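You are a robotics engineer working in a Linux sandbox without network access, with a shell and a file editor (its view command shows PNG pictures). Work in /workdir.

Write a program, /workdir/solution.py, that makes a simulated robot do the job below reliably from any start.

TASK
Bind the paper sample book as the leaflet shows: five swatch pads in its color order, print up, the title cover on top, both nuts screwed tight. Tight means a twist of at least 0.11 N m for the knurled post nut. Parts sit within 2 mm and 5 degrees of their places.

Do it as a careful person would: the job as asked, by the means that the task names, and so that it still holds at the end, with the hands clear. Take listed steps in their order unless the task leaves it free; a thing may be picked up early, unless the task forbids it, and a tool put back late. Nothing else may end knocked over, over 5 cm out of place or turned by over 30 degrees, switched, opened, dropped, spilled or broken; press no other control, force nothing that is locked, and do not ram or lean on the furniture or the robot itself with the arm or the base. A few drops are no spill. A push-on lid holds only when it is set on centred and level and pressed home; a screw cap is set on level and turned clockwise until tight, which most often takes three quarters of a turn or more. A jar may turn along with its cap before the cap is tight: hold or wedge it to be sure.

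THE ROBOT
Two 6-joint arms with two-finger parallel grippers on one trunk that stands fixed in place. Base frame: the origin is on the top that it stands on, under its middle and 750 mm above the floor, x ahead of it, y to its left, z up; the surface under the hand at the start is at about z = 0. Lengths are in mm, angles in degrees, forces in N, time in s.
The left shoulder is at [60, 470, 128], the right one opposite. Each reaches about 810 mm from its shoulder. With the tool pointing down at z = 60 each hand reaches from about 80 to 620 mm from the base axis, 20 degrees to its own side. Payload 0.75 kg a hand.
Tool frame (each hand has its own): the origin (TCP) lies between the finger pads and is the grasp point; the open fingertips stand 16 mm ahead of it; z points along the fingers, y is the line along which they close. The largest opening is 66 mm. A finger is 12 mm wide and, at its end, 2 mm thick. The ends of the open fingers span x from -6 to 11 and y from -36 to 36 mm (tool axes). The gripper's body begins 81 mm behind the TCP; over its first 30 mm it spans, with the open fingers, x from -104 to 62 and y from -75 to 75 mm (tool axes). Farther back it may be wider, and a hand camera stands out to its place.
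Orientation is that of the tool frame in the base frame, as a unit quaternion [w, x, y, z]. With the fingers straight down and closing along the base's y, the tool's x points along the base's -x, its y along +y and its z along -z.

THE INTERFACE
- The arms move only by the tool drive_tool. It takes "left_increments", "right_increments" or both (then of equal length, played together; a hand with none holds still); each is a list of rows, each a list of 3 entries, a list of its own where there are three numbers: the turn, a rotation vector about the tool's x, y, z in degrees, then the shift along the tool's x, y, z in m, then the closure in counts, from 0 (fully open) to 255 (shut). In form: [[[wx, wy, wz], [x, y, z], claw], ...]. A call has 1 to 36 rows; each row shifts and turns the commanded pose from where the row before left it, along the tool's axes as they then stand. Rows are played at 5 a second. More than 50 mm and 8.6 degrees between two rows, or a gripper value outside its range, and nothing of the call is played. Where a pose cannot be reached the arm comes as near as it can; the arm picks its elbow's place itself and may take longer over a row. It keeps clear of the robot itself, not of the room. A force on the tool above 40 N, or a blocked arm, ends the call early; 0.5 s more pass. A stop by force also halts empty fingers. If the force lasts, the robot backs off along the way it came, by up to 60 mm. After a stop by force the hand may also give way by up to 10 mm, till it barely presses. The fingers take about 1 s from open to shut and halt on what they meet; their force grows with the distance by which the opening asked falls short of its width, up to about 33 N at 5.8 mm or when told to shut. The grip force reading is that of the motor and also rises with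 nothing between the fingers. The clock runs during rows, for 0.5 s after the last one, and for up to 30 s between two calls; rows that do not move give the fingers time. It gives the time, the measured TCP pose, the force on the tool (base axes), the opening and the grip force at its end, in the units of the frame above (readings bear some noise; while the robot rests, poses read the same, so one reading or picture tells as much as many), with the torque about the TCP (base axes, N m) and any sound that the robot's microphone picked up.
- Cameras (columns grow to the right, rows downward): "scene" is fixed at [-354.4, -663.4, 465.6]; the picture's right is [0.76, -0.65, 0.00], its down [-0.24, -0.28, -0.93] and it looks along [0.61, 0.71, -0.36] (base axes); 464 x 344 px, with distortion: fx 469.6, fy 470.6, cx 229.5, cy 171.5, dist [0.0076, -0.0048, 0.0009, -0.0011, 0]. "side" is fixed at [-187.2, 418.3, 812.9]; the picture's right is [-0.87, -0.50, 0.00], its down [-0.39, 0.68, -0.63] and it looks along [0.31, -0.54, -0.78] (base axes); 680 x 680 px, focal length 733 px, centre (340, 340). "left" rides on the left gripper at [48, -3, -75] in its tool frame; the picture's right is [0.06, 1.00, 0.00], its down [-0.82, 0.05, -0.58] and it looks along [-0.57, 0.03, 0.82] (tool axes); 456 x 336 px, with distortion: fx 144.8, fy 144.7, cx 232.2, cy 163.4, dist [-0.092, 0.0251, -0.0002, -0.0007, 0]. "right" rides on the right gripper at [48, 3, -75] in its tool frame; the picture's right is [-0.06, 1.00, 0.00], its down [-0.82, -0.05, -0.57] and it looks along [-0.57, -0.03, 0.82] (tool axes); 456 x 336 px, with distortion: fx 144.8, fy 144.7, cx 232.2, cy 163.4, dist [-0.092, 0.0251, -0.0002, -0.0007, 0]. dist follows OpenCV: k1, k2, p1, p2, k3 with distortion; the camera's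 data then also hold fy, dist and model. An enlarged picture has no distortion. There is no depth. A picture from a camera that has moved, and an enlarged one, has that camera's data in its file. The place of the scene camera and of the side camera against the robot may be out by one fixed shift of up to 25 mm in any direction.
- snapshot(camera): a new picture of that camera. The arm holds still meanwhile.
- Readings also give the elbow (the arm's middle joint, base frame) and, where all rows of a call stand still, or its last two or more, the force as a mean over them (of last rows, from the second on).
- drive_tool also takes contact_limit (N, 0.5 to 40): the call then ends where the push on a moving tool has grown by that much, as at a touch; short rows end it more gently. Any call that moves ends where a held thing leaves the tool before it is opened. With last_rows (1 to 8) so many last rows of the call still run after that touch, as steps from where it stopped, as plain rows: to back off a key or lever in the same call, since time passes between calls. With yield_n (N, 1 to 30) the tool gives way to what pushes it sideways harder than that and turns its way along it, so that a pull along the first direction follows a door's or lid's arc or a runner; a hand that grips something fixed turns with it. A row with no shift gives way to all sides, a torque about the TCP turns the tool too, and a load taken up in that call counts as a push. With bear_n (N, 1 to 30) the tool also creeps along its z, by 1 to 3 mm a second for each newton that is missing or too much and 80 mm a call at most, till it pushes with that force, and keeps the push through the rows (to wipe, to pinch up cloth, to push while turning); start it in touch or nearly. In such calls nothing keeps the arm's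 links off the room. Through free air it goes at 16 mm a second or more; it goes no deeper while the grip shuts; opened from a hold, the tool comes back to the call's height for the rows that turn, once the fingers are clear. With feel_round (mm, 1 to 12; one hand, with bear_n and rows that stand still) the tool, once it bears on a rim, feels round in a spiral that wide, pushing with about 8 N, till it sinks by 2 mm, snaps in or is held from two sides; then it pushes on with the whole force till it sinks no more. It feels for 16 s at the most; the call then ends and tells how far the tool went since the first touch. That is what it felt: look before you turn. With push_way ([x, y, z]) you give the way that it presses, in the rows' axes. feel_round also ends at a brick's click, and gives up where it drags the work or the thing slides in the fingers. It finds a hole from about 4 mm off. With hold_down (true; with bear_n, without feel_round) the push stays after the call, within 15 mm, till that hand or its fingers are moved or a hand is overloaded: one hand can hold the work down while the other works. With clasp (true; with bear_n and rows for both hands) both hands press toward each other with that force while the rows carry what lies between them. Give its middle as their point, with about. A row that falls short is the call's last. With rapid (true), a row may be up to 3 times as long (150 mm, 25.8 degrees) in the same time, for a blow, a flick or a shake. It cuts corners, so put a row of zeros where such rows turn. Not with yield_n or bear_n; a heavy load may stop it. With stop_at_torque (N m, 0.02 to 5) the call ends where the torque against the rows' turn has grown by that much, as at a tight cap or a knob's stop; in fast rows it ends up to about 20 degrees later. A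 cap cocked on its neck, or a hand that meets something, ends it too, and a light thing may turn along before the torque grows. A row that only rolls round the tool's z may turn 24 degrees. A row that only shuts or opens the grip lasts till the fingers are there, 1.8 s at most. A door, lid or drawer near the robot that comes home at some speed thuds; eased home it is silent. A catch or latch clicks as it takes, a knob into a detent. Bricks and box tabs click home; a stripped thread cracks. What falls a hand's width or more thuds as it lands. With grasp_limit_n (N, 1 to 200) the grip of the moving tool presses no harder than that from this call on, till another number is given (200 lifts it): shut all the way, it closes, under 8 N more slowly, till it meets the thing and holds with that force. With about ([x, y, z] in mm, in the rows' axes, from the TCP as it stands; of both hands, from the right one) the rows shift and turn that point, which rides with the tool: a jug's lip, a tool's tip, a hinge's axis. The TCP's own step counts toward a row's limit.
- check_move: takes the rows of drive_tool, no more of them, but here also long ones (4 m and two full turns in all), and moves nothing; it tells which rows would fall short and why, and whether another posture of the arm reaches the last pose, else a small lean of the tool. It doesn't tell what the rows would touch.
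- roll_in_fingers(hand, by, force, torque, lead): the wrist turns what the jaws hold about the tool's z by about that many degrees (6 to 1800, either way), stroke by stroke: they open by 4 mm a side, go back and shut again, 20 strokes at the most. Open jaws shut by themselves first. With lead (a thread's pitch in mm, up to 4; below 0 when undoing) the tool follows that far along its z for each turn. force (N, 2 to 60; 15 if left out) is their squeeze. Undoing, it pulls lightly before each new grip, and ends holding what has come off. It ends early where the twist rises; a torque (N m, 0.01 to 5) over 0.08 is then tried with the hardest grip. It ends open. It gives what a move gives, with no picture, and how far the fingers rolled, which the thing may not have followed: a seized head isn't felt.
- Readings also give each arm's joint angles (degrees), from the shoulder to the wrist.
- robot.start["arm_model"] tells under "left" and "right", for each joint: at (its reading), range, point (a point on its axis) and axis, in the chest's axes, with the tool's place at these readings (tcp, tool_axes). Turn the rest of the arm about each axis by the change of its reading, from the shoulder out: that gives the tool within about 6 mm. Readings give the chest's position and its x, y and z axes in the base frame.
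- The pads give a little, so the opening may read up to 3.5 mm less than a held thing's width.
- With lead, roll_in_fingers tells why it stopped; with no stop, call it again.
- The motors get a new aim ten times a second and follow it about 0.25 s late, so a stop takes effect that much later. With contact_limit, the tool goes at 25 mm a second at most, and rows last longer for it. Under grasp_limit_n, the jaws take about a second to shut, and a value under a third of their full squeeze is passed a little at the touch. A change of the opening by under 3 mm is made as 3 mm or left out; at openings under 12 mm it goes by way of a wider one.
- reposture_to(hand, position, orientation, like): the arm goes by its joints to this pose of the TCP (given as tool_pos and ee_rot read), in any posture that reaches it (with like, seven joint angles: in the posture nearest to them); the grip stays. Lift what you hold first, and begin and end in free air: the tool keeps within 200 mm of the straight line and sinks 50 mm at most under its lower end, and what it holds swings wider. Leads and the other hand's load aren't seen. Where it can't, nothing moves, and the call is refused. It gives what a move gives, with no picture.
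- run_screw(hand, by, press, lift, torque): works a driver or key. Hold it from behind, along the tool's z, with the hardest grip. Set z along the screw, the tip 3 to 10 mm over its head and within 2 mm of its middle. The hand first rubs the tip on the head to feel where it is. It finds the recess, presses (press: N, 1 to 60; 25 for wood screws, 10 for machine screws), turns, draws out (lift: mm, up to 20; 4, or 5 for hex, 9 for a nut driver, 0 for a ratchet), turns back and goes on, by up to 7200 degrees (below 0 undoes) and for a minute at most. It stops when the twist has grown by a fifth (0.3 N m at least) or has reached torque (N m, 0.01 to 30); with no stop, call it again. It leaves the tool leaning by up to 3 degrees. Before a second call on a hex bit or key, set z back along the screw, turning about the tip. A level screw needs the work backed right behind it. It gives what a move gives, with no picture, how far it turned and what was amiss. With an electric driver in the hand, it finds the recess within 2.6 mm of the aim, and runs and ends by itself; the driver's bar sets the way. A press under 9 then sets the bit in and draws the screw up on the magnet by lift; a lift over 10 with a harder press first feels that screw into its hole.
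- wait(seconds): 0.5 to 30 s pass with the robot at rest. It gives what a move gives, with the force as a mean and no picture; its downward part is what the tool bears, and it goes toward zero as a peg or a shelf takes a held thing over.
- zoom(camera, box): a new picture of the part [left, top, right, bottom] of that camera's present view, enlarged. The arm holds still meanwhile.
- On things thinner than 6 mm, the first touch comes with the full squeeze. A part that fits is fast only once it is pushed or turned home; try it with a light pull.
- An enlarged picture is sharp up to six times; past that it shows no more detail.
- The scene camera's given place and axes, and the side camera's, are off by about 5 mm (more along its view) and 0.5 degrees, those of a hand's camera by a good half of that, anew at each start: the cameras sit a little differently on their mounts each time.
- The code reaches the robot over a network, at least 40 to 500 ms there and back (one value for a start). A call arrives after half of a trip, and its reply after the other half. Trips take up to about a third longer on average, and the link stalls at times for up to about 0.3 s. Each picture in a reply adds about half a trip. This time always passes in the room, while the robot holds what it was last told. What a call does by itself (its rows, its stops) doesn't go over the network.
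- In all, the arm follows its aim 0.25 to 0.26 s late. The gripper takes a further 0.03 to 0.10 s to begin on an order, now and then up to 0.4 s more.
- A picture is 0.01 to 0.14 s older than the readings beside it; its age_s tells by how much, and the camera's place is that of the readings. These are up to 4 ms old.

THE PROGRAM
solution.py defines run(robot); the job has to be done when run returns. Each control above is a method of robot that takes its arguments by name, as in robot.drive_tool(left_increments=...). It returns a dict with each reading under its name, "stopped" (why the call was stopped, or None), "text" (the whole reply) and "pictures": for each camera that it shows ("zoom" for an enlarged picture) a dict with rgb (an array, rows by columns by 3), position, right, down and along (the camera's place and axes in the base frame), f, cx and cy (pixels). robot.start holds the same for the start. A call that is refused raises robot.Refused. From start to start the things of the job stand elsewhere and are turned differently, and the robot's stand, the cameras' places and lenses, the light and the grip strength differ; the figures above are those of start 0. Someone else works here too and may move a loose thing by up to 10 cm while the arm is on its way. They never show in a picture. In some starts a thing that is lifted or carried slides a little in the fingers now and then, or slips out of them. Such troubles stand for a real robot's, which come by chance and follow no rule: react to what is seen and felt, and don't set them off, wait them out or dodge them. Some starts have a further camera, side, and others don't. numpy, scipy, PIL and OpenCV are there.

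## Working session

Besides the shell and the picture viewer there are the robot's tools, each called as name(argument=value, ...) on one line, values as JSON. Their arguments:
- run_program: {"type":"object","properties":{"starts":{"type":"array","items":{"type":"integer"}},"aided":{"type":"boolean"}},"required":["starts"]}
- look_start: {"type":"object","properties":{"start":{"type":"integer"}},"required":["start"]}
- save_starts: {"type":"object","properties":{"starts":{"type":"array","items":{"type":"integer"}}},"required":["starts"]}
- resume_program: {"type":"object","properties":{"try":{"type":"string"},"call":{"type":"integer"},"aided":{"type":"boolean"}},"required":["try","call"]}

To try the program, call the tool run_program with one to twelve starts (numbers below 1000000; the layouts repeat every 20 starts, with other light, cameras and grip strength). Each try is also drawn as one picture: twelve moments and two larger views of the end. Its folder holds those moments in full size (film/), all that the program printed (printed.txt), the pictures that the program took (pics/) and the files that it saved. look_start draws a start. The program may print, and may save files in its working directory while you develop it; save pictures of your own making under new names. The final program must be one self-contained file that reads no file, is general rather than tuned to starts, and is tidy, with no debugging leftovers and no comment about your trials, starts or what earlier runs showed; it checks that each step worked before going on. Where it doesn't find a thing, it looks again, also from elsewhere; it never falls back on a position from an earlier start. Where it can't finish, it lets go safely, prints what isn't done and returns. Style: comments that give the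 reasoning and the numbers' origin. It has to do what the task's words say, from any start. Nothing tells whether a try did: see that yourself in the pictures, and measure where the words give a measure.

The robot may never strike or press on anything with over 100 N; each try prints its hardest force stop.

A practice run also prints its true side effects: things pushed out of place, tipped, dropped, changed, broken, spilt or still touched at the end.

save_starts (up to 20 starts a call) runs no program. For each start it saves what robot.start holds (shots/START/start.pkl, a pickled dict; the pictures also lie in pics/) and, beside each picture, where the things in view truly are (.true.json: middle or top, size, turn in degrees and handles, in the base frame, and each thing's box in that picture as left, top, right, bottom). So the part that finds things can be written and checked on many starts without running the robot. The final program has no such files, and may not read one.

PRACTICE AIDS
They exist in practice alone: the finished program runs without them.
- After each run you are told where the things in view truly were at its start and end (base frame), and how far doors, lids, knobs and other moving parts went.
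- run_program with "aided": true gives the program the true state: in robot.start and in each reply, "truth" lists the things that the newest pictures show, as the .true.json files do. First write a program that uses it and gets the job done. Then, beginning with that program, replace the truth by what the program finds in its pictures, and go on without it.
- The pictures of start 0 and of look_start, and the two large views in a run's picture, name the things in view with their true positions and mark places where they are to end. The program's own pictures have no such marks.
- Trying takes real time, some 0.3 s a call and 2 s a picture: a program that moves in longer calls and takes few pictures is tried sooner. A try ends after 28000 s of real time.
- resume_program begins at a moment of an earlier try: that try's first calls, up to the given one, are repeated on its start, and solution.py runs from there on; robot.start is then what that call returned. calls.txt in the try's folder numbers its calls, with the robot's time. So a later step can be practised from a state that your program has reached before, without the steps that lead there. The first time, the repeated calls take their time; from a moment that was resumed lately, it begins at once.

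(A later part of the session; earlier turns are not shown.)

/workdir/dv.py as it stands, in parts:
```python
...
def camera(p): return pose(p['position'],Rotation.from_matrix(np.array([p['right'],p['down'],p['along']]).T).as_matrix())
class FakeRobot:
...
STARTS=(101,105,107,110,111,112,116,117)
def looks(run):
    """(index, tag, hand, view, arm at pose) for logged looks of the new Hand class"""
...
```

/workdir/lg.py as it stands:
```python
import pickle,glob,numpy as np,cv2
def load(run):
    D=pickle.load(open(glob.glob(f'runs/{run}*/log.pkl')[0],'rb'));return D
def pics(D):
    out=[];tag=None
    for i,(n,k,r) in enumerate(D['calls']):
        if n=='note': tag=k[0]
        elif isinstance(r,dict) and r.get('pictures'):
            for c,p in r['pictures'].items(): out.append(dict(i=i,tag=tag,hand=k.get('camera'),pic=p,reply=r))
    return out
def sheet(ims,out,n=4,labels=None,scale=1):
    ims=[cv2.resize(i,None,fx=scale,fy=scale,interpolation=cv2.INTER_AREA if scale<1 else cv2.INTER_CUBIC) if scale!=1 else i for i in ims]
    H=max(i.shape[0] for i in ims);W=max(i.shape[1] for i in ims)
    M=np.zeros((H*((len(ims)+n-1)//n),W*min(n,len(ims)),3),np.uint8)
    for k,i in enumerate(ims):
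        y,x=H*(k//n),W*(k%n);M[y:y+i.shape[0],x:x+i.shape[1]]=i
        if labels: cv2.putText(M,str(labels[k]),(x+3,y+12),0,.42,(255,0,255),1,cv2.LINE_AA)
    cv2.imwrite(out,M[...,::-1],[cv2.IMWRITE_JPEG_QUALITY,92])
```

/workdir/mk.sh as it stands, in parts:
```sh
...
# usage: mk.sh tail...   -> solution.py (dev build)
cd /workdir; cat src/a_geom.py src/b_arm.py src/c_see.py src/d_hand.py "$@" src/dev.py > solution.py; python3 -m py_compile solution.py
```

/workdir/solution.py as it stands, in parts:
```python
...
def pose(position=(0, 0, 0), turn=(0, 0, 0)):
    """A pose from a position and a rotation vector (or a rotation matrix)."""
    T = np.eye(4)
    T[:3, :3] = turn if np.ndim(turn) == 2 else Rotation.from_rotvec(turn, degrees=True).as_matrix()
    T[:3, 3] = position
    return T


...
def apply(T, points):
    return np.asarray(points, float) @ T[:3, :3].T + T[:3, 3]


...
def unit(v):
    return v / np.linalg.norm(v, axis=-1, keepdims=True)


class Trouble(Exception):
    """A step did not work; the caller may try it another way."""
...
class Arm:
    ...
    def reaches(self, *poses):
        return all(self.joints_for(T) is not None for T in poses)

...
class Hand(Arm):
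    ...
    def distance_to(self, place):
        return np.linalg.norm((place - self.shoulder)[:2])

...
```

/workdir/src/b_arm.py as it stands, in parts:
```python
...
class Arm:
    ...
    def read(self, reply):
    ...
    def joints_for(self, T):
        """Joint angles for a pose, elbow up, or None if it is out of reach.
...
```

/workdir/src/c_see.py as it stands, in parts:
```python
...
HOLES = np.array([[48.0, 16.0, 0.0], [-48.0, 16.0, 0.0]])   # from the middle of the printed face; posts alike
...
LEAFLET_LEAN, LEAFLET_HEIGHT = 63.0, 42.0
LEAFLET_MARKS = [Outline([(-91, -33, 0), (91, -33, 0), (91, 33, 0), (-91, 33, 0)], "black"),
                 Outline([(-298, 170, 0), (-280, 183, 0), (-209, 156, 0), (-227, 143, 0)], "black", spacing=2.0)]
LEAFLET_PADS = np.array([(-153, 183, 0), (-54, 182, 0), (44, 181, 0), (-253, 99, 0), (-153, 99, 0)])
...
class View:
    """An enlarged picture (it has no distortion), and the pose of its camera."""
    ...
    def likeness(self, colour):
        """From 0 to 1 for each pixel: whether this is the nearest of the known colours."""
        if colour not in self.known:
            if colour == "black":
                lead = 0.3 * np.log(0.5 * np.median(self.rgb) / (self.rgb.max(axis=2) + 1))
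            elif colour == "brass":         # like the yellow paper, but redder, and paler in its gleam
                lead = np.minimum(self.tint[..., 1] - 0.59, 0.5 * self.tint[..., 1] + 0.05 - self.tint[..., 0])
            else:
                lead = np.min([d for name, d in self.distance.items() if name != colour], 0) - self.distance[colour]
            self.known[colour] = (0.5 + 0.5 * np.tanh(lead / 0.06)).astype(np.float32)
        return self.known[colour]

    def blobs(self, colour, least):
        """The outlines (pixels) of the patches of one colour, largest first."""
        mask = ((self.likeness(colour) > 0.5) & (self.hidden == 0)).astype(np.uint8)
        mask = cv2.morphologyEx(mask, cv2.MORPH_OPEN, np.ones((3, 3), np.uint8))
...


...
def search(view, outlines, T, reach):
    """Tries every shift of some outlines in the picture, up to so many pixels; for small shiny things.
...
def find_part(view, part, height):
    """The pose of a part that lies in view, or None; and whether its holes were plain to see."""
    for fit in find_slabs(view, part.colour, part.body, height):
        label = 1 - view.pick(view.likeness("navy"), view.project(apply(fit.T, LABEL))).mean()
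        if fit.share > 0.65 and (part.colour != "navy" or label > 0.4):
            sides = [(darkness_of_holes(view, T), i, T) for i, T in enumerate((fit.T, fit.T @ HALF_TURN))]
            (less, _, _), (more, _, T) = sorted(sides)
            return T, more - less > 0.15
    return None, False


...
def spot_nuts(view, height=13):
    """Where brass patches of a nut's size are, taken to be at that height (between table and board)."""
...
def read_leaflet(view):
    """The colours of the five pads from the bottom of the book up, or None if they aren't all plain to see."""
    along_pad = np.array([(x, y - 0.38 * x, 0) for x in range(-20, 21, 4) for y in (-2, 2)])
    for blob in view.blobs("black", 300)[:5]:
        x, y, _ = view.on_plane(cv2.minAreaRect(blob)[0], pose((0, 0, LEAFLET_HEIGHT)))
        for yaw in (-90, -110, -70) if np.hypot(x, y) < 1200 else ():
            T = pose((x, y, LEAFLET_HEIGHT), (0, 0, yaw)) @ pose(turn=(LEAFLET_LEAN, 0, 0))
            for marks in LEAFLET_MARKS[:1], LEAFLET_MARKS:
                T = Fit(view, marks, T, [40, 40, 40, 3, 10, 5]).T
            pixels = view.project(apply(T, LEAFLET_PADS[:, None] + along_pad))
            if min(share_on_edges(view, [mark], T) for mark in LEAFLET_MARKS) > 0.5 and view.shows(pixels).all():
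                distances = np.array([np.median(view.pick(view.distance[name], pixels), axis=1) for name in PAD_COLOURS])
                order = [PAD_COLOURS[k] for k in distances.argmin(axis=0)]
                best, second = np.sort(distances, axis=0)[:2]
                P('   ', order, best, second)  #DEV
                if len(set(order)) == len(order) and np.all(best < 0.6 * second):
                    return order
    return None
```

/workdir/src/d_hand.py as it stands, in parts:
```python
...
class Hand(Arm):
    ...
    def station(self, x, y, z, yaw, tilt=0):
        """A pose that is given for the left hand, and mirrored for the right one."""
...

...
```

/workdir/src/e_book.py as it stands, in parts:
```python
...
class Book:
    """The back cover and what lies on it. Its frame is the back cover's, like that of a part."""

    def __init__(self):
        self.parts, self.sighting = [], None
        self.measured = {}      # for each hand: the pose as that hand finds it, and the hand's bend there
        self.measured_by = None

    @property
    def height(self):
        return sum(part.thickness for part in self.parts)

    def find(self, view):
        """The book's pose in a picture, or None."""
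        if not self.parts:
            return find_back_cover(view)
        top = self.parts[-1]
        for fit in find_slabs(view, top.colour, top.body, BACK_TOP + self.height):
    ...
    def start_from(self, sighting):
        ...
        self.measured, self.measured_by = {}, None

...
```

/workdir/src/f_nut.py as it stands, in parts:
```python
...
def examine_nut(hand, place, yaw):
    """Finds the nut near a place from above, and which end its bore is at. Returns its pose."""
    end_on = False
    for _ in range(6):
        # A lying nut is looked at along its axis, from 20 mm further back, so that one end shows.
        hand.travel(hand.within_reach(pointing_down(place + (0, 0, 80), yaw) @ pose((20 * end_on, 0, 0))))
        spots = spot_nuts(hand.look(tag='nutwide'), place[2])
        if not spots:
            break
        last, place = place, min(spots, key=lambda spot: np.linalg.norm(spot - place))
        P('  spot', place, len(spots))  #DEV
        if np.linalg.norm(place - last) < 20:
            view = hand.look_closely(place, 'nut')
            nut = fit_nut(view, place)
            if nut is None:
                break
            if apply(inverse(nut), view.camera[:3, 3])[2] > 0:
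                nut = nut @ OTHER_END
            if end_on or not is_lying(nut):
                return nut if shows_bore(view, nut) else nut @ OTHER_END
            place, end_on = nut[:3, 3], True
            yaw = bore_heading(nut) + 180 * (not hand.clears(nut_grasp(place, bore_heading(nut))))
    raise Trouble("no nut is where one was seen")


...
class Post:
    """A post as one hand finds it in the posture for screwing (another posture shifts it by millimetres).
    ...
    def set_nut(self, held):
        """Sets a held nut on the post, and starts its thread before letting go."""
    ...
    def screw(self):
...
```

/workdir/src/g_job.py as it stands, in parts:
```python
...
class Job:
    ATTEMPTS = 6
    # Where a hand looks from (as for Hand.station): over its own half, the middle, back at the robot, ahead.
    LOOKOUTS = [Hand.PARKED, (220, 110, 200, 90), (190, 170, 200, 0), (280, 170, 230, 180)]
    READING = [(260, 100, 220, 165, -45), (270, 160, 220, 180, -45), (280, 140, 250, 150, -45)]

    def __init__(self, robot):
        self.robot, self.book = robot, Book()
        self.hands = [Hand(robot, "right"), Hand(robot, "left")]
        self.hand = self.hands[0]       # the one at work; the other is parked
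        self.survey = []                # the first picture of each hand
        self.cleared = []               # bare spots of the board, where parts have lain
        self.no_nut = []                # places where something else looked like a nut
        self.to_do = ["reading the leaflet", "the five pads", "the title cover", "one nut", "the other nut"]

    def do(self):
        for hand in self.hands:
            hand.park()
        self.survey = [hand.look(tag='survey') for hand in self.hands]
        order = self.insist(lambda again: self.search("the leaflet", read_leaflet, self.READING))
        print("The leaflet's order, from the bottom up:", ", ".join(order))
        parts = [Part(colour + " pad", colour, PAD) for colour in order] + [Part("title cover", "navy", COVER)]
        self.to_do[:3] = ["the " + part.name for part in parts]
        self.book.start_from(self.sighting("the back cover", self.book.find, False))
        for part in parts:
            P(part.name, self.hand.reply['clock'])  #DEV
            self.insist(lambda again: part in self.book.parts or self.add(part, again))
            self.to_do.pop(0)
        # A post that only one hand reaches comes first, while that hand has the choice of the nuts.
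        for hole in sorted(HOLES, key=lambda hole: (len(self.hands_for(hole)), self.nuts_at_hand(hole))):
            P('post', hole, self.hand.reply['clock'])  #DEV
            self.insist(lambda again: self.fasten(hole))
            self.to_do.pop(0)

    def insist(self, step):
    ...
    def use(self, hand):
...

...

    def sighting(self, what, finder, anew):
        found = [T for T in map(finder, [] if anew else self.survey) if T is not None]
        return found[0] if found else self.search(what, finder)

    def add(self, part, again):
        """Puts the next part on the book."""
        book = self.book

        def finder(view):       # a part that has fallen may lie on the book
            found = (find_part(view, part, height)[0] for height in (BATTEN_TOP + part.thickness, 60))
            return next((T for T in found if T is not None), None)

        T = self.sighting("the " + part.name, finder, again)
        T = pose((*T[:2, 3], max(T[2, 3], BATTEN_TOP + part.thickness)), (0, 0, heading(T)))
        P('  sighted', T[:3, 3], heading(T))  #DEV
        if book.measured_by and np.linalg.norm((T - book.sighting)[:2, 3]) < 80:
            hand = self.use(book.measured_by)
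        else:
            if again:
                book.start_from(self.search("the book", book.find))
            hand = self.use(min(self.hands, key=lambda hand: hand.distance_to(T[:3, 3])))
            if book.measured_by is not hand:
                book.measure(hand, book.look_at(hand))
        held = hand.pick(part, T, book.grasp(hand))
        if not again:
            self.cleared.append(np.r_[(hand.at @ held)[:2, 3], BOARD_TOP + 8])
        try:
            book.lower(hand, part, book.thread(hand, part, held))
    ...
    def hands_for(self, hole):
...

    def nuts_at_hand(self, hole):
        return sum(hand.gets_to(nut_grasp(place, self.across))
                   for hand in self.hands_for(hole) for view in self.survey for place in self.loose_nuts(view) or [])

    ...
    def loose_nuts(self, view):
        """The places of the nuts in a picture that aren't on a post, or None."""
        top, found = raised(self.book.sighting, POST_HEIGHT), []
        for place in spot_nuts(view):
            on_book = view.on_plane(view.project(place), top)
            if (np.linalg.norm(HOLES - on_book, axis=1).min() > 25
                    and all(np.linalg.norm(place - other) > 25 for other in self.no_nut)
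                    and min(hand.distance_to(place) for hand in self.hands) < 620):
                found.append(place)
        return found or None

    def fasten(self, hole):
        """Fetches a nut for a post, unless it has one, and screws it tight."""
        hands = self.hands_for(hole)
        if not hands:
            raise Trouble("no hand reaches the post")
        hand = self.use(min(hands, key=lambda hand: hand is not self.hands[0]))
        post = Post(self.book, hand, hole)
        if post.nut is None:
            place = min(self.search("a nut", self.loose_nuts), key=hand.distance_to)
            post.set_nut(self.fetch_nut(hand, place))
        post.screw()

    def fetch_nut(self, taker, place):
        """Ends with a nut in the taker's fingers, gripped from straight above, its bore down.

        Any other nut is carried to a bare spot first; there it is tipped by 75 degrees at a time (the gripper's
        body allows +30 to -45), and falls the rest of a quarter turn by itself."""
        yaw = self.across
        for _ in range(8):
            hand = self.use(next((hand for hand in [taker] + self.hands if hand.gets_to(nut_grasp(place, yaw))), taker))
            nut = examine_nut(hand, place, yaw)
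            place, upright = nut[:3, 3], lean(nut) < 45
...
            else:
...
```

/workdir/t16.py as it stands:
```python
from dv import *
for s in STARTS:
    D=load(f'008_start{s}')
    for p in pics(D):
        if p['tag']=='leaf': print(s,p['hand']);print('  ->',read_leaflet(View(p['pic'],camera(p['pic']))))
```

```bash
            outward = heading(self.book.sighting @ self.book.grasp(hand))
            bore = bore_heading(nut) if is_lying(nut) else outward
            P('  nut', place, nut[:3, 2], hand.hand)  #DEV
            if not upright and self.can_tip(hand, place, bore) and self.is_cleared(place):
                take_nut(hand, nut, bore, 30)
                yaw, goal = bore, nut_grasp(np.r_[place[:2], place[2] + 2 * (not is_lying(nut))], bore, -45)
            else:
                # Close to the robot's stand only a leaning or turned gripper has room.
                yaws = (bore, bore + 180) if is_lying(nut) else self.across + np.array([0, -30, 30])
                grips = [(yaw, tilt) for tilt in (0, 15) for yaw in yaws]
                grip = next((grip for grip in grips if hand.clears(nut_grasp(place, *grip))), None)
                if grip is None:
                    raise Trouble("the nut lies out of reach")
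                if upright and hand is taker and grip[1] == 0:
                    return take_nut(hand, nut, *grip)
                turn, yaw = (outward - bore, outward) if is_lying(nut) else (0, self.across)
                place = self.bare_spot(hand, grip[0] + turn, taker if upright else None, outward)
                goal = nut_grasp(place, grip[0] + turn, grip[1])
                take_nut(hand, nut, *grip)
            hand.travel(raised(goal, 14))
            hand.touch_down(goal)
            hand.release()
            hand.let_go()
        raise Trouble("the nut does not come to stand on its bore")

    @staticmethod
    def can_tip(hand, place, yaw):
        return all(hand.gets_to(nut_grasp(place, yaw, tilt)) for tilt in (30, -45))

    def is_cleared(self, place):
        return any(np.linalg.norm((place - spot)[:2]) < 30 for spot in self.cleared)

    def bare_spot(self, hand, yaw, taker, outward):
        """Where a hand can set a nut down, for the taker to pick it up or else for tipping it."""
        in_front = [apply(self.book.sighting, (x, -68, BOARD_TOP + 8 - BACK_TOP)) for x in (0, 45, -45)]
        for spot in sorted(self.cleared, key=hand.distance_to) + (in_front if taker else []):
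            useful = taker.gets_to(nut_grasp(spot, self.across)) if taker else self.can_tip(hand, spot, outward)
            if useful and hand.gets_to(nut_grasp(spot, yaw)):
                return spot
        raise Trouble("there is no bare spot for the nut")


def run(robot):
    job = Job(robot)
    try:
        job.do()
    except (Trouble, robot.Refused) as trouble:
        print("Giving up:", trouble)
        P('GIVING UP', trouble)  #DEV
    for hand in sorted(job.hands, key=lambda hand: hand is not job.hand):
        try:
            hand.let_go()
            hand.park()
        except (Trouble, robot.Refused) as trouble:
            print("The %s hand could not be parked: %s" % (hand.hand, trouble))
    print("Not done: " + ", ".join(job.to_do) if job.to_do else "The book is bound.")
E
./mk.sh src/e_book.py src/f_nut.py src/g_job.py; cat > t17.py <<'E'
from dv import *
for f in ('d_hand','e_book','f_nut','g_job'): exec(open(f'src/{f}.py').read())
P=lambda *a:None
st=pickle.load(open('shots/1/start.pkl','rb'));J=Job(FakeRobot(st))
for h in J.hands:
    print(h.hand,[h.reaches(h.station(*l)) for l in Job.LOOKOUTS+Job.READING])
    for z in(20,36,88,115,140): print(z,max(r for r in range(400,700,2) if h.reaches(pointing_down(h.shoulder*[1,1,0]+[r*.6,-h.side*r*.8,z],90*h.side))))
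    for p in((178,269),(348,259),(152,181),(228,219),(398,209),(372,240),(202,231)):
        print(p,[h.gets_to(nut_grasp(np.array([p[0],p[1]*h.side,20]),90*h.side+3,t)) for t in(30,-45)],h.gets_to(nut_grasp(np.array([p[0],p[1]*h.side,20]),-90*h.side+3)))
for s in STARTS:
    L=looks(f'008_start{s}');V=[o['v'] for o in L.values() if o['tag']=='survey']
    if not V: continue
    D=load(f'008_start{s}');tr={}
    for t in D['start']['truth']: tr.setdefault(t['name'],t)
    out=[]
    for v in V:
        T=find_back_cover(v);out.append('-' if T is None else str((T[:2,3]-tr['back cover']['centre'][:2]).round())+'%d'%heading(T))
    for c in PAD_COLOURS[:5]+['navy']:
        part=Part(c,c,COVER if c=='navy' else PAD)
        for v in V:
            T,sure=find_part(v,part,28)
            if T is not None: out.append(c[:3]+str((T[:3,3]-tr['title cover' if c=='navy' else c+' swatch pad']['centre']).round())+'s'*int(sure))
    print(s,*out,[np.round(spot_nuts(v)).tolist() for v in V])
E
python3 t17.py
```

```text
right [True, True, True, True, True, True, True]
20 596
36 594
88 582
115 574
140 566
(178, 269) [True, False] True
(348, 259) [True, True] True
(152, 181) [True, True] True
(228, 219) [True, True] True
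(398, 209) [True, True] True
(372, 240) [True, True] True
(202, 231) [True, True] True
left [True, True, True, True, True, True, True]
20 596
36 594
88 582
115 574
140 566
(178, 269) [True, False] True
(348, 259) [True, True] True
(152, 181) [True, True] True
(228, 219) [True, True] True
(398, 209) [True, True] True
(372, 240) [True, True] True
(202, 231) [True, True] TrueTraceback (most recent call last):
  File "/workdir/t17.py", line 11, in <module>
    L=looks(f'008_start{s}');V=[o['v'] for o in L.values() if o['tag']=='survey']
  File "/workdir/dv.py", line 25, in looks
    note=D['calls'][i-1][1];a=A[k['camera']];tag,q,bend,mount,width=note[:5];a.bend=bend
                                             ^^^^^^^^^^^^^^^^^^^^^^
ValueError: not enough values to unpack (expected 5, got 1)
```

```bash
cd /workdir && python3 - <<'E'
s=open('t17.py').read()
a=s.index("for h in J.hands");b=s.index("for s in STARTS")
s=s[:a]+s[b:]
s=s.replace("for s in STARTS:","for s in ('014_start5','014_start111','016_start6','017_start6','018_start5','018_start111','013_start5','010_start101'):\n  try:").replace("looks(f'008_start{s}')","looks(s)").replace("load(f'008_start{s}')","load(s)")
s+="  except Exception as e: print(s,repr(e))\n"
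open('t17.py','w').write(s)
E
python3 t17.py | cut -c1-330
```

```text
014_start5 [-27. -20.]-89 [ 9. 14.]-89 pur[-12. -14.   8.]s red[-12. -11.   8.]s gre[-16.  -7.   3.]s yel[-3. 15.  1.]s ora[-0.  8.  2.]s nav[10.  9.  8.]s [[], []]
014_start111 [16. -0.]-87 [  3. -23.]-84 pur[15. -6.  3.]s red[15. -5. -1.]s gre[ 11.  -9. -13.]s yel[  6. -16.   3.]s ora[  9. -11.   1.]s [[[156.0, -16.0, 13.0], [114.0, -71.0, 13.0]], [[500.0, -248.0, 13.0]]]
016_start6 [-2.  0.]-87 [ 7. 17.]-88 pur[ 1. -2.  2.]s red[1. 0. 0.]s gre[-3.  0. -6.]s yel[-3. 18. -1.]s ora[ 1. 12.  2.]s nav[ 7.  7. 10.]s [[[109.0, -58.0, 13.0]], []]
017_start6 [-2.  0.]-87 [ 7. 16.]-88 pur[ 1. -2.  2.]s red[1. 0. 1.]s gre[-3.  0. -6.]s yel[-3. 18. -2.]s ora[ 1. 12.  2.]s nav[ 7.  6. 10.] [[[109.0, -58.0, 13.0]], []]
018_start5 [-26. -20.]-89 [ 9. 14.]-89 pur[-12. -14.   8.]s red[-12. -11.   8.]s gre[-17.  -8.   3.]s yel[-3. 15.  1.]s ora[-0.  8.  2.]s nav[10.  9.  8.]s [[], []]
018_start111 [16.  1.]-86 [  5. -26.]-84 pur[15. -6.  4.]s red[15. -4. -1.]s gre[ 11.  -9. -14.]s yel[  6. -16.   2.]s ora[  9. -11.   2.]s [[[157.0, -15.0, 13.0], [114.0, -70.0, 13.0]], [[501.0, -247.0, 13.0]]]
013_start5 [-26. -20.]-89 [ 9. 14.]-89 pur[-12. -14.   9.]s red[-12. -11.   8.]s gre[-16.  -7.   4.]s yel[-3. 15.  1.]s ora[0. 7. 1.]s nav[10.  8.  9.]s [[], []]
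010_start101 [-12.  -2.]-88 [-21.  20.]-85 pur[-3. -1.  2.]s red[-6.  0.  6.]s gre[-8.  3.  3.]s yel[-17.  15.   9.]s ora[-13.  20.   0.]s nav[-14.   2.   7.]s nav[-20.  20.  12.]s [[], []]
```

```bash
cd /workdir && python3 - <<'E'
from dv import *
ims=[]
for s in('018_start5','018_start111','010_start101'):
    for o in looks(s).values():
        if o['tag']=='survey':
            v=o['v'];im=o['pic']['rgb'].copy();ims.append(im);m=im.copy();m[v.likeness('brass')>.5]=(255,0,255);ims.append(m)
sheet(ims,'v/t1.jpg',4)
for s in STARTS:
    D=load(f'008_start{s}');print(s,[t['centre'] for t in D['start']['truth'] if 'nut' in t['name']][:2],[(p['hand'],np.round(p['pic']['position']),np.round(spot_nuts(View(p['pic'],camera(p['pic']))))[:,:2].tolist() if spot_nuts(View(p['pic'],camera(p['pic']))) else []) for p in pics(D) if p['tag']=='nuts'])
E
```

```text
101 [[138.0, 66.0, 7.0], [187.0, 7.0, 19.0]] [('right', array([122., -58., 277.]), [[116.0, 77.0], [168.0, 20.0]])]
105 [[58.0, -139.0, 7.0], [133.0, -164.0, 19.0]] [('right', array([121., -58., 277.]), [[117.0, -150.0], [49.0, -118.0]])]
107 [[185.0, -80.0, 19.0], [140.0, -57.0, 7.0]] [('right', array([120., -58., 281.]), [[145.0, -69.0], [193.0, -90.0]])]
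110 [[156.0, -83.0, 19.0], [140.0, -153.0, 19.0]] [('right', array([120., -58., 277.]), [[131.0, -167.0], [146.0, -94.0]])]
111 [[139.0, -20.0, 19.0], [85.0, -100.0, 7.0]] [('right', array([121., -58., 278.]), [[100.0, -115.0], [151.0, -34.0]])]
112 [[171.0, 22.0, 19.0], [155.0, -41.0, 9.0]] [('right', array([122., -59., 276.]), [[169.0, 23.0], [154.0, -41.0]])]
116 [[86.0, -61.0, 7.0], [112.0, -157.0, 9.0]] [('right', array([121., -56., 272.]), [[84.0, -50.0], [113.0, -140.0]])]
117 [[97.0, -175.0, 7.0], [57.0, -136.0, 7.0]] [('right', array([121., -58., 275.]), [[89.0, -147.0], [128.0, -185.0]])]
```

View /workdir/v/t1.jpg

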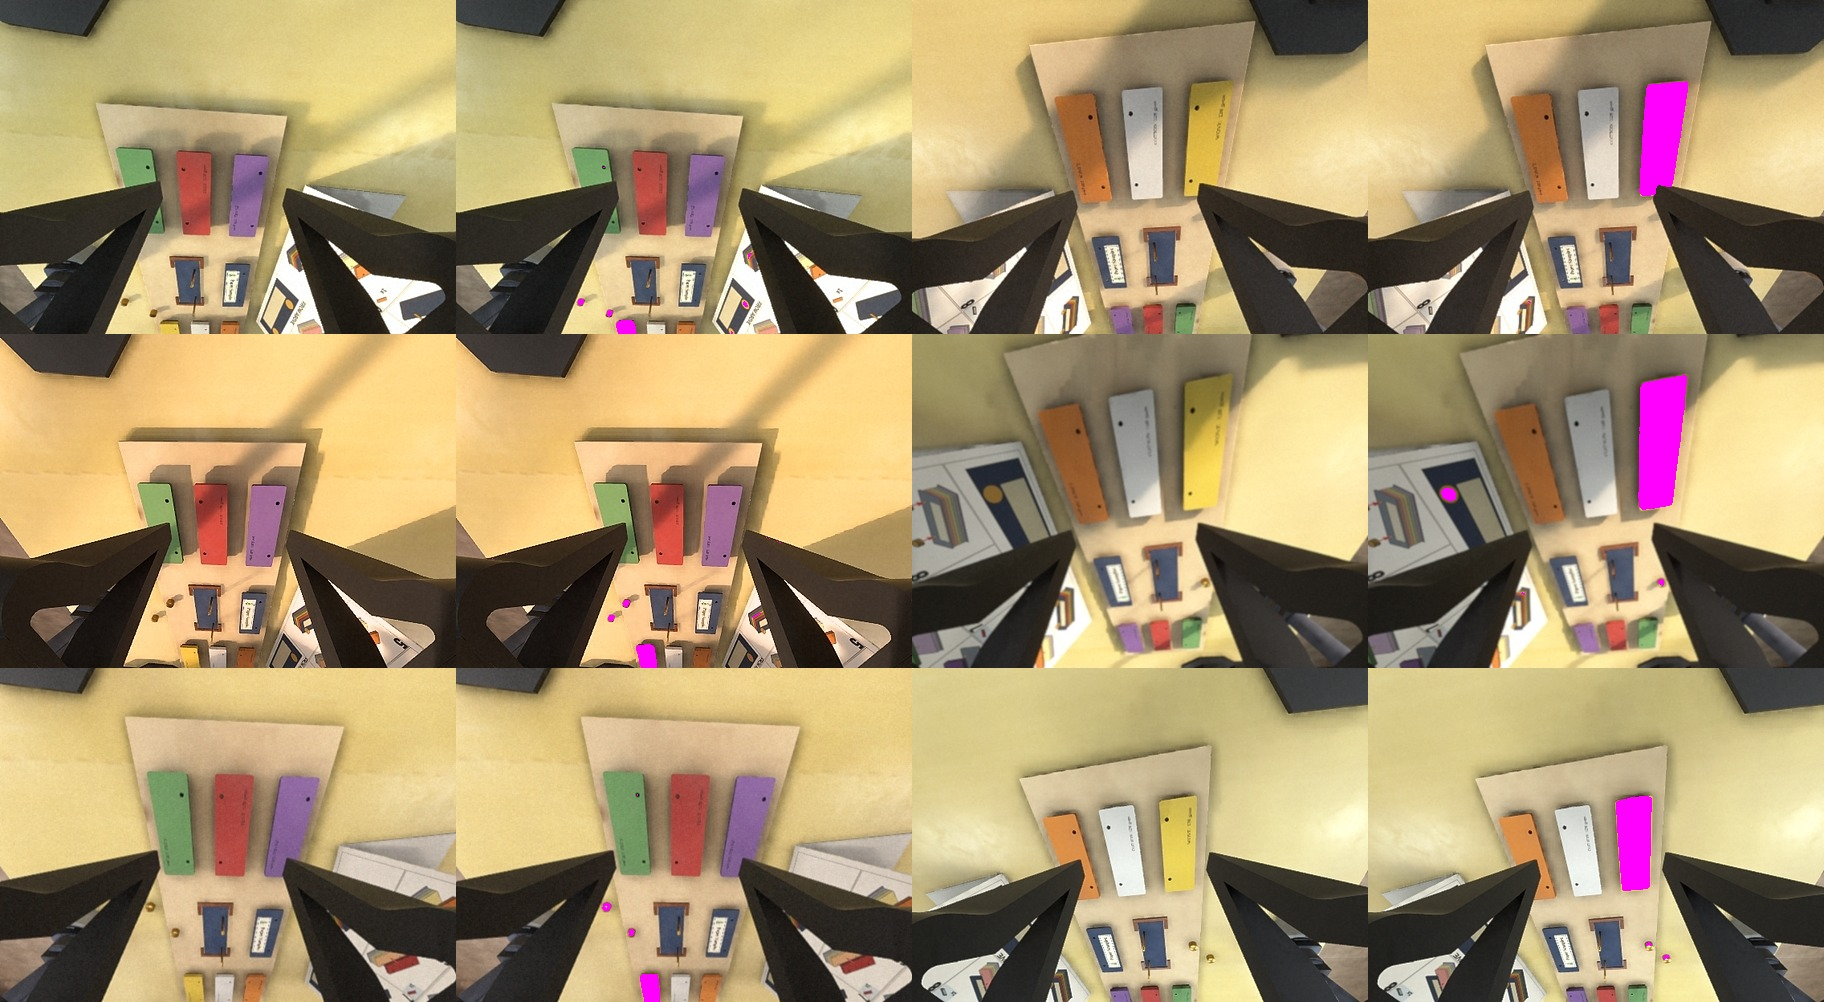

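```bash
cd /workdir && python3 - <<'E'
s=open('src/c_see.py').read()
s=s.replace('''"""The colours of the five pads from the bottom of the book up, or None if they aren't all plain to see."""''','''"""The five pads' colours from the bottom of the book up, and the leaflet's pose; None if they aren't plain."""''')
s=s.replace("                    return order\n","                    return order, T\n")
open('src/c_see.py','w').write(s)
s=open('src/g_job.py').read()
s=s.replace('''    READING =''','''    NUT_LOOKOUTS = [(170, 60, 200, 180), (170, 160, 200, 180), (170, 130, 200, 90)] + LOOKOUTS
    READING =''')
s=s.replace('''        order = self.insist(lambda again: self.search("the leaflet", read_leaflet, self.READING))
''','''        order, self.leaflet = self.insist(lambda again: self.search("the leaflet", read_leaflet, self.READING))
''')
s=s.replace('''        self.survey = []  ''','''        self.leaflet = None
        self.survey = []  ''')
s=s.replace('''        # A post that only one hand reaches comes first, while that hand has the choice of the nuts.
        for hole in sorted(HOLES, key=lambda hole: (len(self.hands_for(hole)), self.nuts_at_hand(hole))):
''','''        # The hand nearer to the nuts screws what it reaches. A post that only one hand reaches comes first,
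        # while that hand has the choice of the nuts.
        nuts = np.mean(self.insist(lambda again: self.find_nuts()), axis=0)
        self.hands.sort(key=lambda hand: hand.distance_to(nuts))
        for hole in sorted(HOLES, key=lambda hole: len(self.hands_for(hole))):
''')
a=s.index("    def sighting(");b=s.index("    def add(")
s=s[:a]+'''    def before_leaflet(self, place):
        """What seems to lie behind the leaflet's foot, 47 mm down the sheet, is printed on it."""
        return unit(self.leaflet[:2, 2]) @ (place - apply(self.leaflet, (0, -47, 0)))[:2] > 15

    def sighting(self, what, finder, anew):
        """A thing's rough pose, from the first pictures if they show it."""

        def real(view):
            T = finder(view)
            return T if T is not None and self.before_leaflet(T[:3, 3]) else None

        found = [T for T in map(real, [] if anew else self.survey) if T is not None]
        return found[0] if found else self.search(what, real)

'''+s[b:]
s=s.replace('book.start_from(self.search("the book", book.find))','book.start_from(self.sighting("the book", book.find, True))')
a=s.index("    def nuts_at_hand(");b=s.index("    @property\n    def across")
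s=s[:a]+s[b:]
s=s.replace('''            if (np.linalg.norm(HOLES - on_book, axis=1).min() > 25
''','''            if (np.linalg.norm(HOLES - on_book, axis=1).min() > 25 and self.before_leaflet(place)
''')
a=s.index("    def fasten(");b=s.index("    def fetch_nut(")
s=s[:a]+'''    def find_nuts(self):
        try:
            return self.search("a nut", self.loose_nuts, self.NUT_LOOKOUTS)
        except Trouble:
            self.no_nut = []        # those places get another look
            raise

    def fasten(self, hole):
        """Fetches a nut for a post, unless it has one, and screws it tight."""
        hands = self.hands_for(hole)
        if not hands:
            raise Trouble("no hand reaches the post")
        post = Post(self.book, self.use(hands[0]), hole)
        if post.nut is None:
            post.set_nut(self.fetch_nut(post.hand, min(self.find_nuts(), key=post.hand.distance_to)))
        post.screw()

'''+s[b:]
s=s.replace('''            nut = examine_nut(hand, place, yaw)
''','''            nut = examine_nut(hand, place, yaw)
            if nut is None:
                self.no_nut.append(place)
                raise Trouble("no nut is where one was seen")
''')
open('src/g_job.py','w').write(s)
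s=open('src/f_nut.py').read()
s=s.replace('''    raise Trouble("no nut is where one was seen")
''','''    return None
''').replace("Returns its pose.","Returns its pose, or None.")
open('src/f_nut.py','w').write(s)
E
cat > all.sh <<'E'
#!/bin/bash
/workdir/mk.sh src/e_book.py src/f_nut.py src/g_job.py
E
chmod +x all.sh; ./all.sh; python3 -m pyflakes solution.py 2>/dev/null | head
```

```text
(no output)
```

run_program(starts=[6,12], aided=true)

```text
start 6: the program ran to its end; ended at 316 s after 133 calls; force stops 0; side effects: none; picture: runs/020_start6/film.png
truly, at the start (base frame, mm): purple swatch pad middle [322.0, 190.0, 24.0], turned -87.0 degrees; green swatch pad middle [152.0, 181.0, 24.0], turned -87.0 degrees; yellow swatch pad middle [178.0, -269.0, 24.0], turned -87.0 degrees; orange swatch pad middle [348.0, -259.0, 24.0], turned 93.0 degrees; red swatch pad middle [237.0, 186.0, 24.0], turned 93.0 degrees; title cover middle [335.0, -34.0, 21.0], turned -87.0 degrees; knurled post nut middle [109.0, -140.0, 9.0], turned -102.0 degrees; knurled post nut middle [103.0, -80.0, 7.0], turned -18.0 degrees; white swatch pad middle [263.0, -264.0, 24.0], turned -87.0 degrees; leaflet middle [538.0, 66.0, 133.0], turned -86.0 degrees; sample book board middle [250.0, -39.0, 10.0], turned -87.0 degrees; back cover middle [225.0, -40.0, 38.0], turned -87.0 degrees
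truly, at the end (base frame, mm): purple swatch pad middle [322.0, 190.0, 24.0], turned -87.0 degrees; green swatch pad middle [152.0, 181.0, 24.0], turned -87.0 degrees; yellow swatch pad middle [178.0, -269.0, 24.0], turned -87.0 degrees; orange swatch pad middle [348.0, -259.0, 24.0], turned 93.0 degrees; red swatch pad middle [237.0, 186.0, 24.0], turned 93.0 degrees; title cover middle [335.0, -34.0, 21.0], turned -87.0 degrees; knurled post nut middle [109.0, -140.0, 9.0], turned -102.0 degrees; knurled post nut middle [103.0, -80.0, 7.0], turned -18.0 degrees; white swatch pad middle [263.0, -264.0, 24.0], turned -87.0 degrees; back cover middle [225.0, -40.0, 38.0], turned -87.0 degrees; sample book board middle [250.0, -39.0, 10.0], turned -87.0 degrees; leaflet middle [538.0, 66.0, 133.0], turned -86.0 degrees; tied bouquet middle [513.0, 622.0, 221.0], turned -90.0 degrees; glass jar middle [497.0, 615.0, 79.0], turned -90.0 degrees
A step has to be done again: the leaflet is nowhere to be seen
A step has to be done again: the leaflet is nowhere to be seen
A step has to be done again: the leaflet is nowhere to be seen
A step has to be done again: the leaflet is nowhere to be seen
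A step has to be done again: the leaflet is nowhere to be seen
A step has to be done again: the leaflet is nowhere to be seen
Giving up: no success in 6 attempts
Not done: reading the leaflet, the five pads, the title cover, one nut, the other nut

start 12: the program ran to its end; ended at 290 s after 133 calls; force stops 0; side effects: none; picture: runs/020_start12/film.png
truly, at the start (base frame, mm): purple swatch pad middle [372.0, 240.0, 24.0], turned -87.0 degrees; green swatch pad middle [202.0, 231.0, 24.0], turned -87.0 degrees; yellow swatch pad middle [228.0, -219.0, 24.0], turned -87.0 degrees; orange swatch pad middle [398.0, -209.0, 24.0], turned 93.0 degrees; red swatch pad middle [287.0, 236.0, 24.0], turned 93.0 degrees; title cover middle [385.0, 16.0, 21.0], turned -87.0 degrees; knurled post nut middle [171.0, 22.0, 19.0], turned -84.0 degrees; knurled post nut middle [155.0, -41.0, 9.0], turned 92.0 degrees; back cover middle [275.0, 10.0, 38.0], turned -87.0 degrees; sample book board middle [300.0, 11.0, 10.0], turned -87.0 degrees; white swatch pad middle [313.0, -214.0, 24.0], turned -87.0 degrees; leaflet middle [577.0, 38.0, 133.0], turned -83.0 degrees
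truly, at the end (base frame, mm): purple swatch pad middle [372.0, 240.0, 24.0], turned -87.0 degrees; green swatch pad middle [202.0, 231.0, 24.0], turned -87.0 degrees; yellow swatch pad middle [228.0, -219.0, 24.0], turned -87.0 degrees; orange swatch pad middle [398.0, -209.0, 24.0], turned 93.0 degrees; red swatch pad middle [287.0, 236.0, 24.0], turned 93.0 degrees; title cover middle [385.0, 16.0, 21.0], turned -87.0 degrees; knurled post nut middle [171.0, 22.0, 19.0], turned -84.0 degrees; knurled post nut middle [155.0, -41.0, 9.0], turned 92.0 degrees; white swatch pad middle [313.0, -214.0, 24.0], turned -87.0 degrees; back cover middle [275.0, 10.0, 38.0], turned -87.0 degrees; sample book board middle [300.0, 11.0, 10.0], turned -87.0 degrees; leaflet middle [577.0, 38.0, 133.0], turned -83.0 degrees
A step has to be done again: the leaflet is nowhere to be seen
A step has to be done again: the leaflet is nowhere to be seen
A step has to be done again: the leaflet is nowhere to be seen
A step has to be done again: the leaflet is nowhere to be seen
A step has to be done again: the leaflet is nowhere to be seen
A step has to be done again: the leaflet is nowhere to be seen
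Giving up: no success in 6 attempts
Not done: reading the leaflet, the five pads, the title cover, one nut, the other nut
```

```bash
cd /workdir && head -12 runs/020_start6/trace.txt; python3 - <<'E'
from dv import *
ims=[]
for s in('020_start6','020_start12'):
    for o in [o for o in looks(s).values() if o['tag']=='search'][:4]:
        v=o['v'];im=o['pic']['rgb'].copy();ims.append(im);m=im.copy();m[v.likeness('black')>.5]=(255,0,255);m[v.hidden>0]=(0,255,255);ims.append(m)
sheet(ims,'v/t1.jpg',4,scale=.9)
E
```

```text
  35 TROUBLE the leaflet is nowhere to be seen
  62 TROUBLE the leaflet is nowhere to be seen
  89 TROUBLE the leaflet is nowhere to be seen
 116 TROUBLE the leaflet is nowhere to be seen
 143 TROUBLE the leaflet is nowhere to be seen
 170 TROUBLE the leaflet is nowhere to be seen
 170 GIVING UP no success in 6 attempts
```

View /workdir/v/t1.jpg

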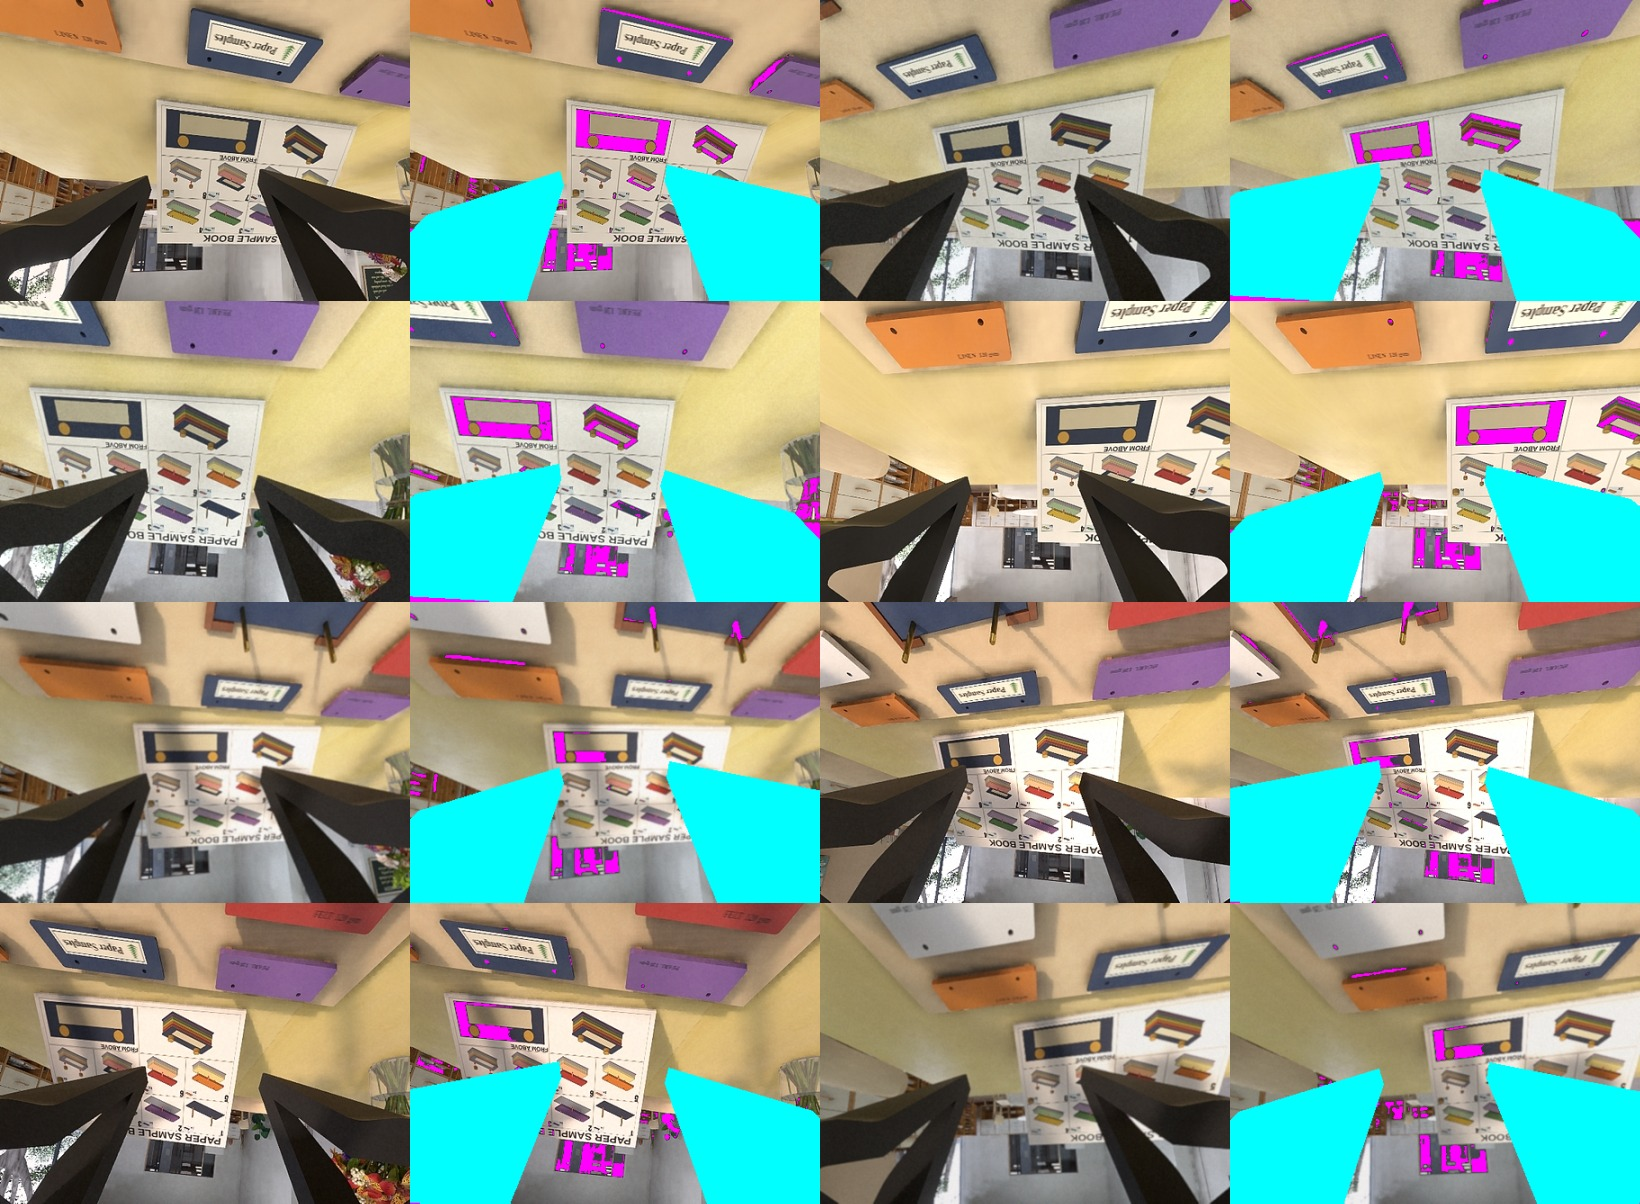

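```bash
cd /workdir && python3 - <<'E'
s=open('src/c_see.py').read()
s=s.replace('''            elif colour == "brass":  ''','''            elif colour == "ink":           # much darker than the paper round it, in sun or shade
                light = self.rgb.max(axis=2) + 1
                lead = 0.3 * np.log(0.55 * cv2.morphologyEx(light, cv2.MORPH_CLOSE, np.ones((61, 61))) / light)
            elif colour == "brass":  ''')
s=s.replace('(-91, 33, 0)], "black")','(-91, 33, 0)], "ink")').replace('(-227, 143, 0)], "black"','(-227, 143, 0)], "ink"').replace('view.blobs("black", 300)[:5]','view.blobs("ink", 300)[:12]')
open('src/c_see.py','w').write(s)
s=open('src/g_job.py').read()
s=s.replace("READING = [(260, 100, 220, 165, -45), (270, 160, 220, 180, -45), (280, 140, 250, 150, -45)]","READING = [(274, 100, 330, 168, -58), (280, 160, 340, 175, -54), (270, 120, 280, 158, -65)]")
open('src/g_job.py','w').write(s)
E
./all.sh; python3 t16.py | grep -- '->' | cut -c1-60; python3 - <<'E'
from dv import *
for f in ('d_hand','e_book','f_nut','g_job'): exec(open(f'src/{f}.py').read())
st=pickle.load(open('shots/1/start.pkl','rb'));J=Job(FakeRobot(st))
for h in J.hands: print(h.hand,[h.joints_for(h.station(*l)) for l in Job.NUT_LOOKOUTS[:3]+Job.READING])
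E
```

```text
  -> (['purple', 'green', 'yellow', 'orange', 'red'], array(
  -> (['purple', 'green', 'yellow', 'orange', 'red'], array(
  -> None
  -> (['purple', 'green', 'yellow', 'orange', 'red'], array(
  -> (['purple', 'green', 'yellow', 'orange', 'red'], array(
  -> (['purple', 'green', 'yellow', 'orange', 'red'], array(
  -> None
  -> None
  -> (['purple', 'green', 'yellow', 'orange', 'red'], array(
  -> None
  -> (['purple', 'green', 'yellow', 'orange', 'red'], array(
  -> (['purple', 'green', 'yellow', 'orange', 'red'], array(
  -> (['purple', 'green', 'yellow', 'orange', 'red'], array(
  -> (['purple', 'green', 'yellow', 'orange', 'red'], array(
  -> (['purple', 'green', 'yellow', 'orange', 'red'], array(
  -> None
right [array([74.98, 12.83, 78.59,  0.04, 88.58, 74.93]), array([ 70.46,  -5.45, 101.66,   0.04,  83.8 ,  70.41]), array([ 72.07,  -0.15,  95.57,  -0.02,  84.62, -17.98]), array([ 81.79,  -4.02,  93.15, -56.08,  73.45,  78.15]), array([ 78.73, -10.71,  96.18, -52.09,  79.66,  76.54]), array([ 81.51, -12.44, 115.78, -68.61,  56.97,  89.96])]
left [array([74.97, 12.79, 78.65,  0.05, 88.57, 74.93]), array([ 70.45,  -5.48, 101.7 ,   0.04,  83.8 ,  70.41]), array([ 72.06,  -0.16,  95.58,  -0.01,  84.62, -17.98]), array([ 81.78,  -4.06,  93.2 , -56.08,  73.45,  78.16]), array([ 78.71, -10.74,  96.22, -52.08,  79.65,  76.54]), array([ 81.5 , -12.48, 115.82, -68.61,  56.97,  89.97])]
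```

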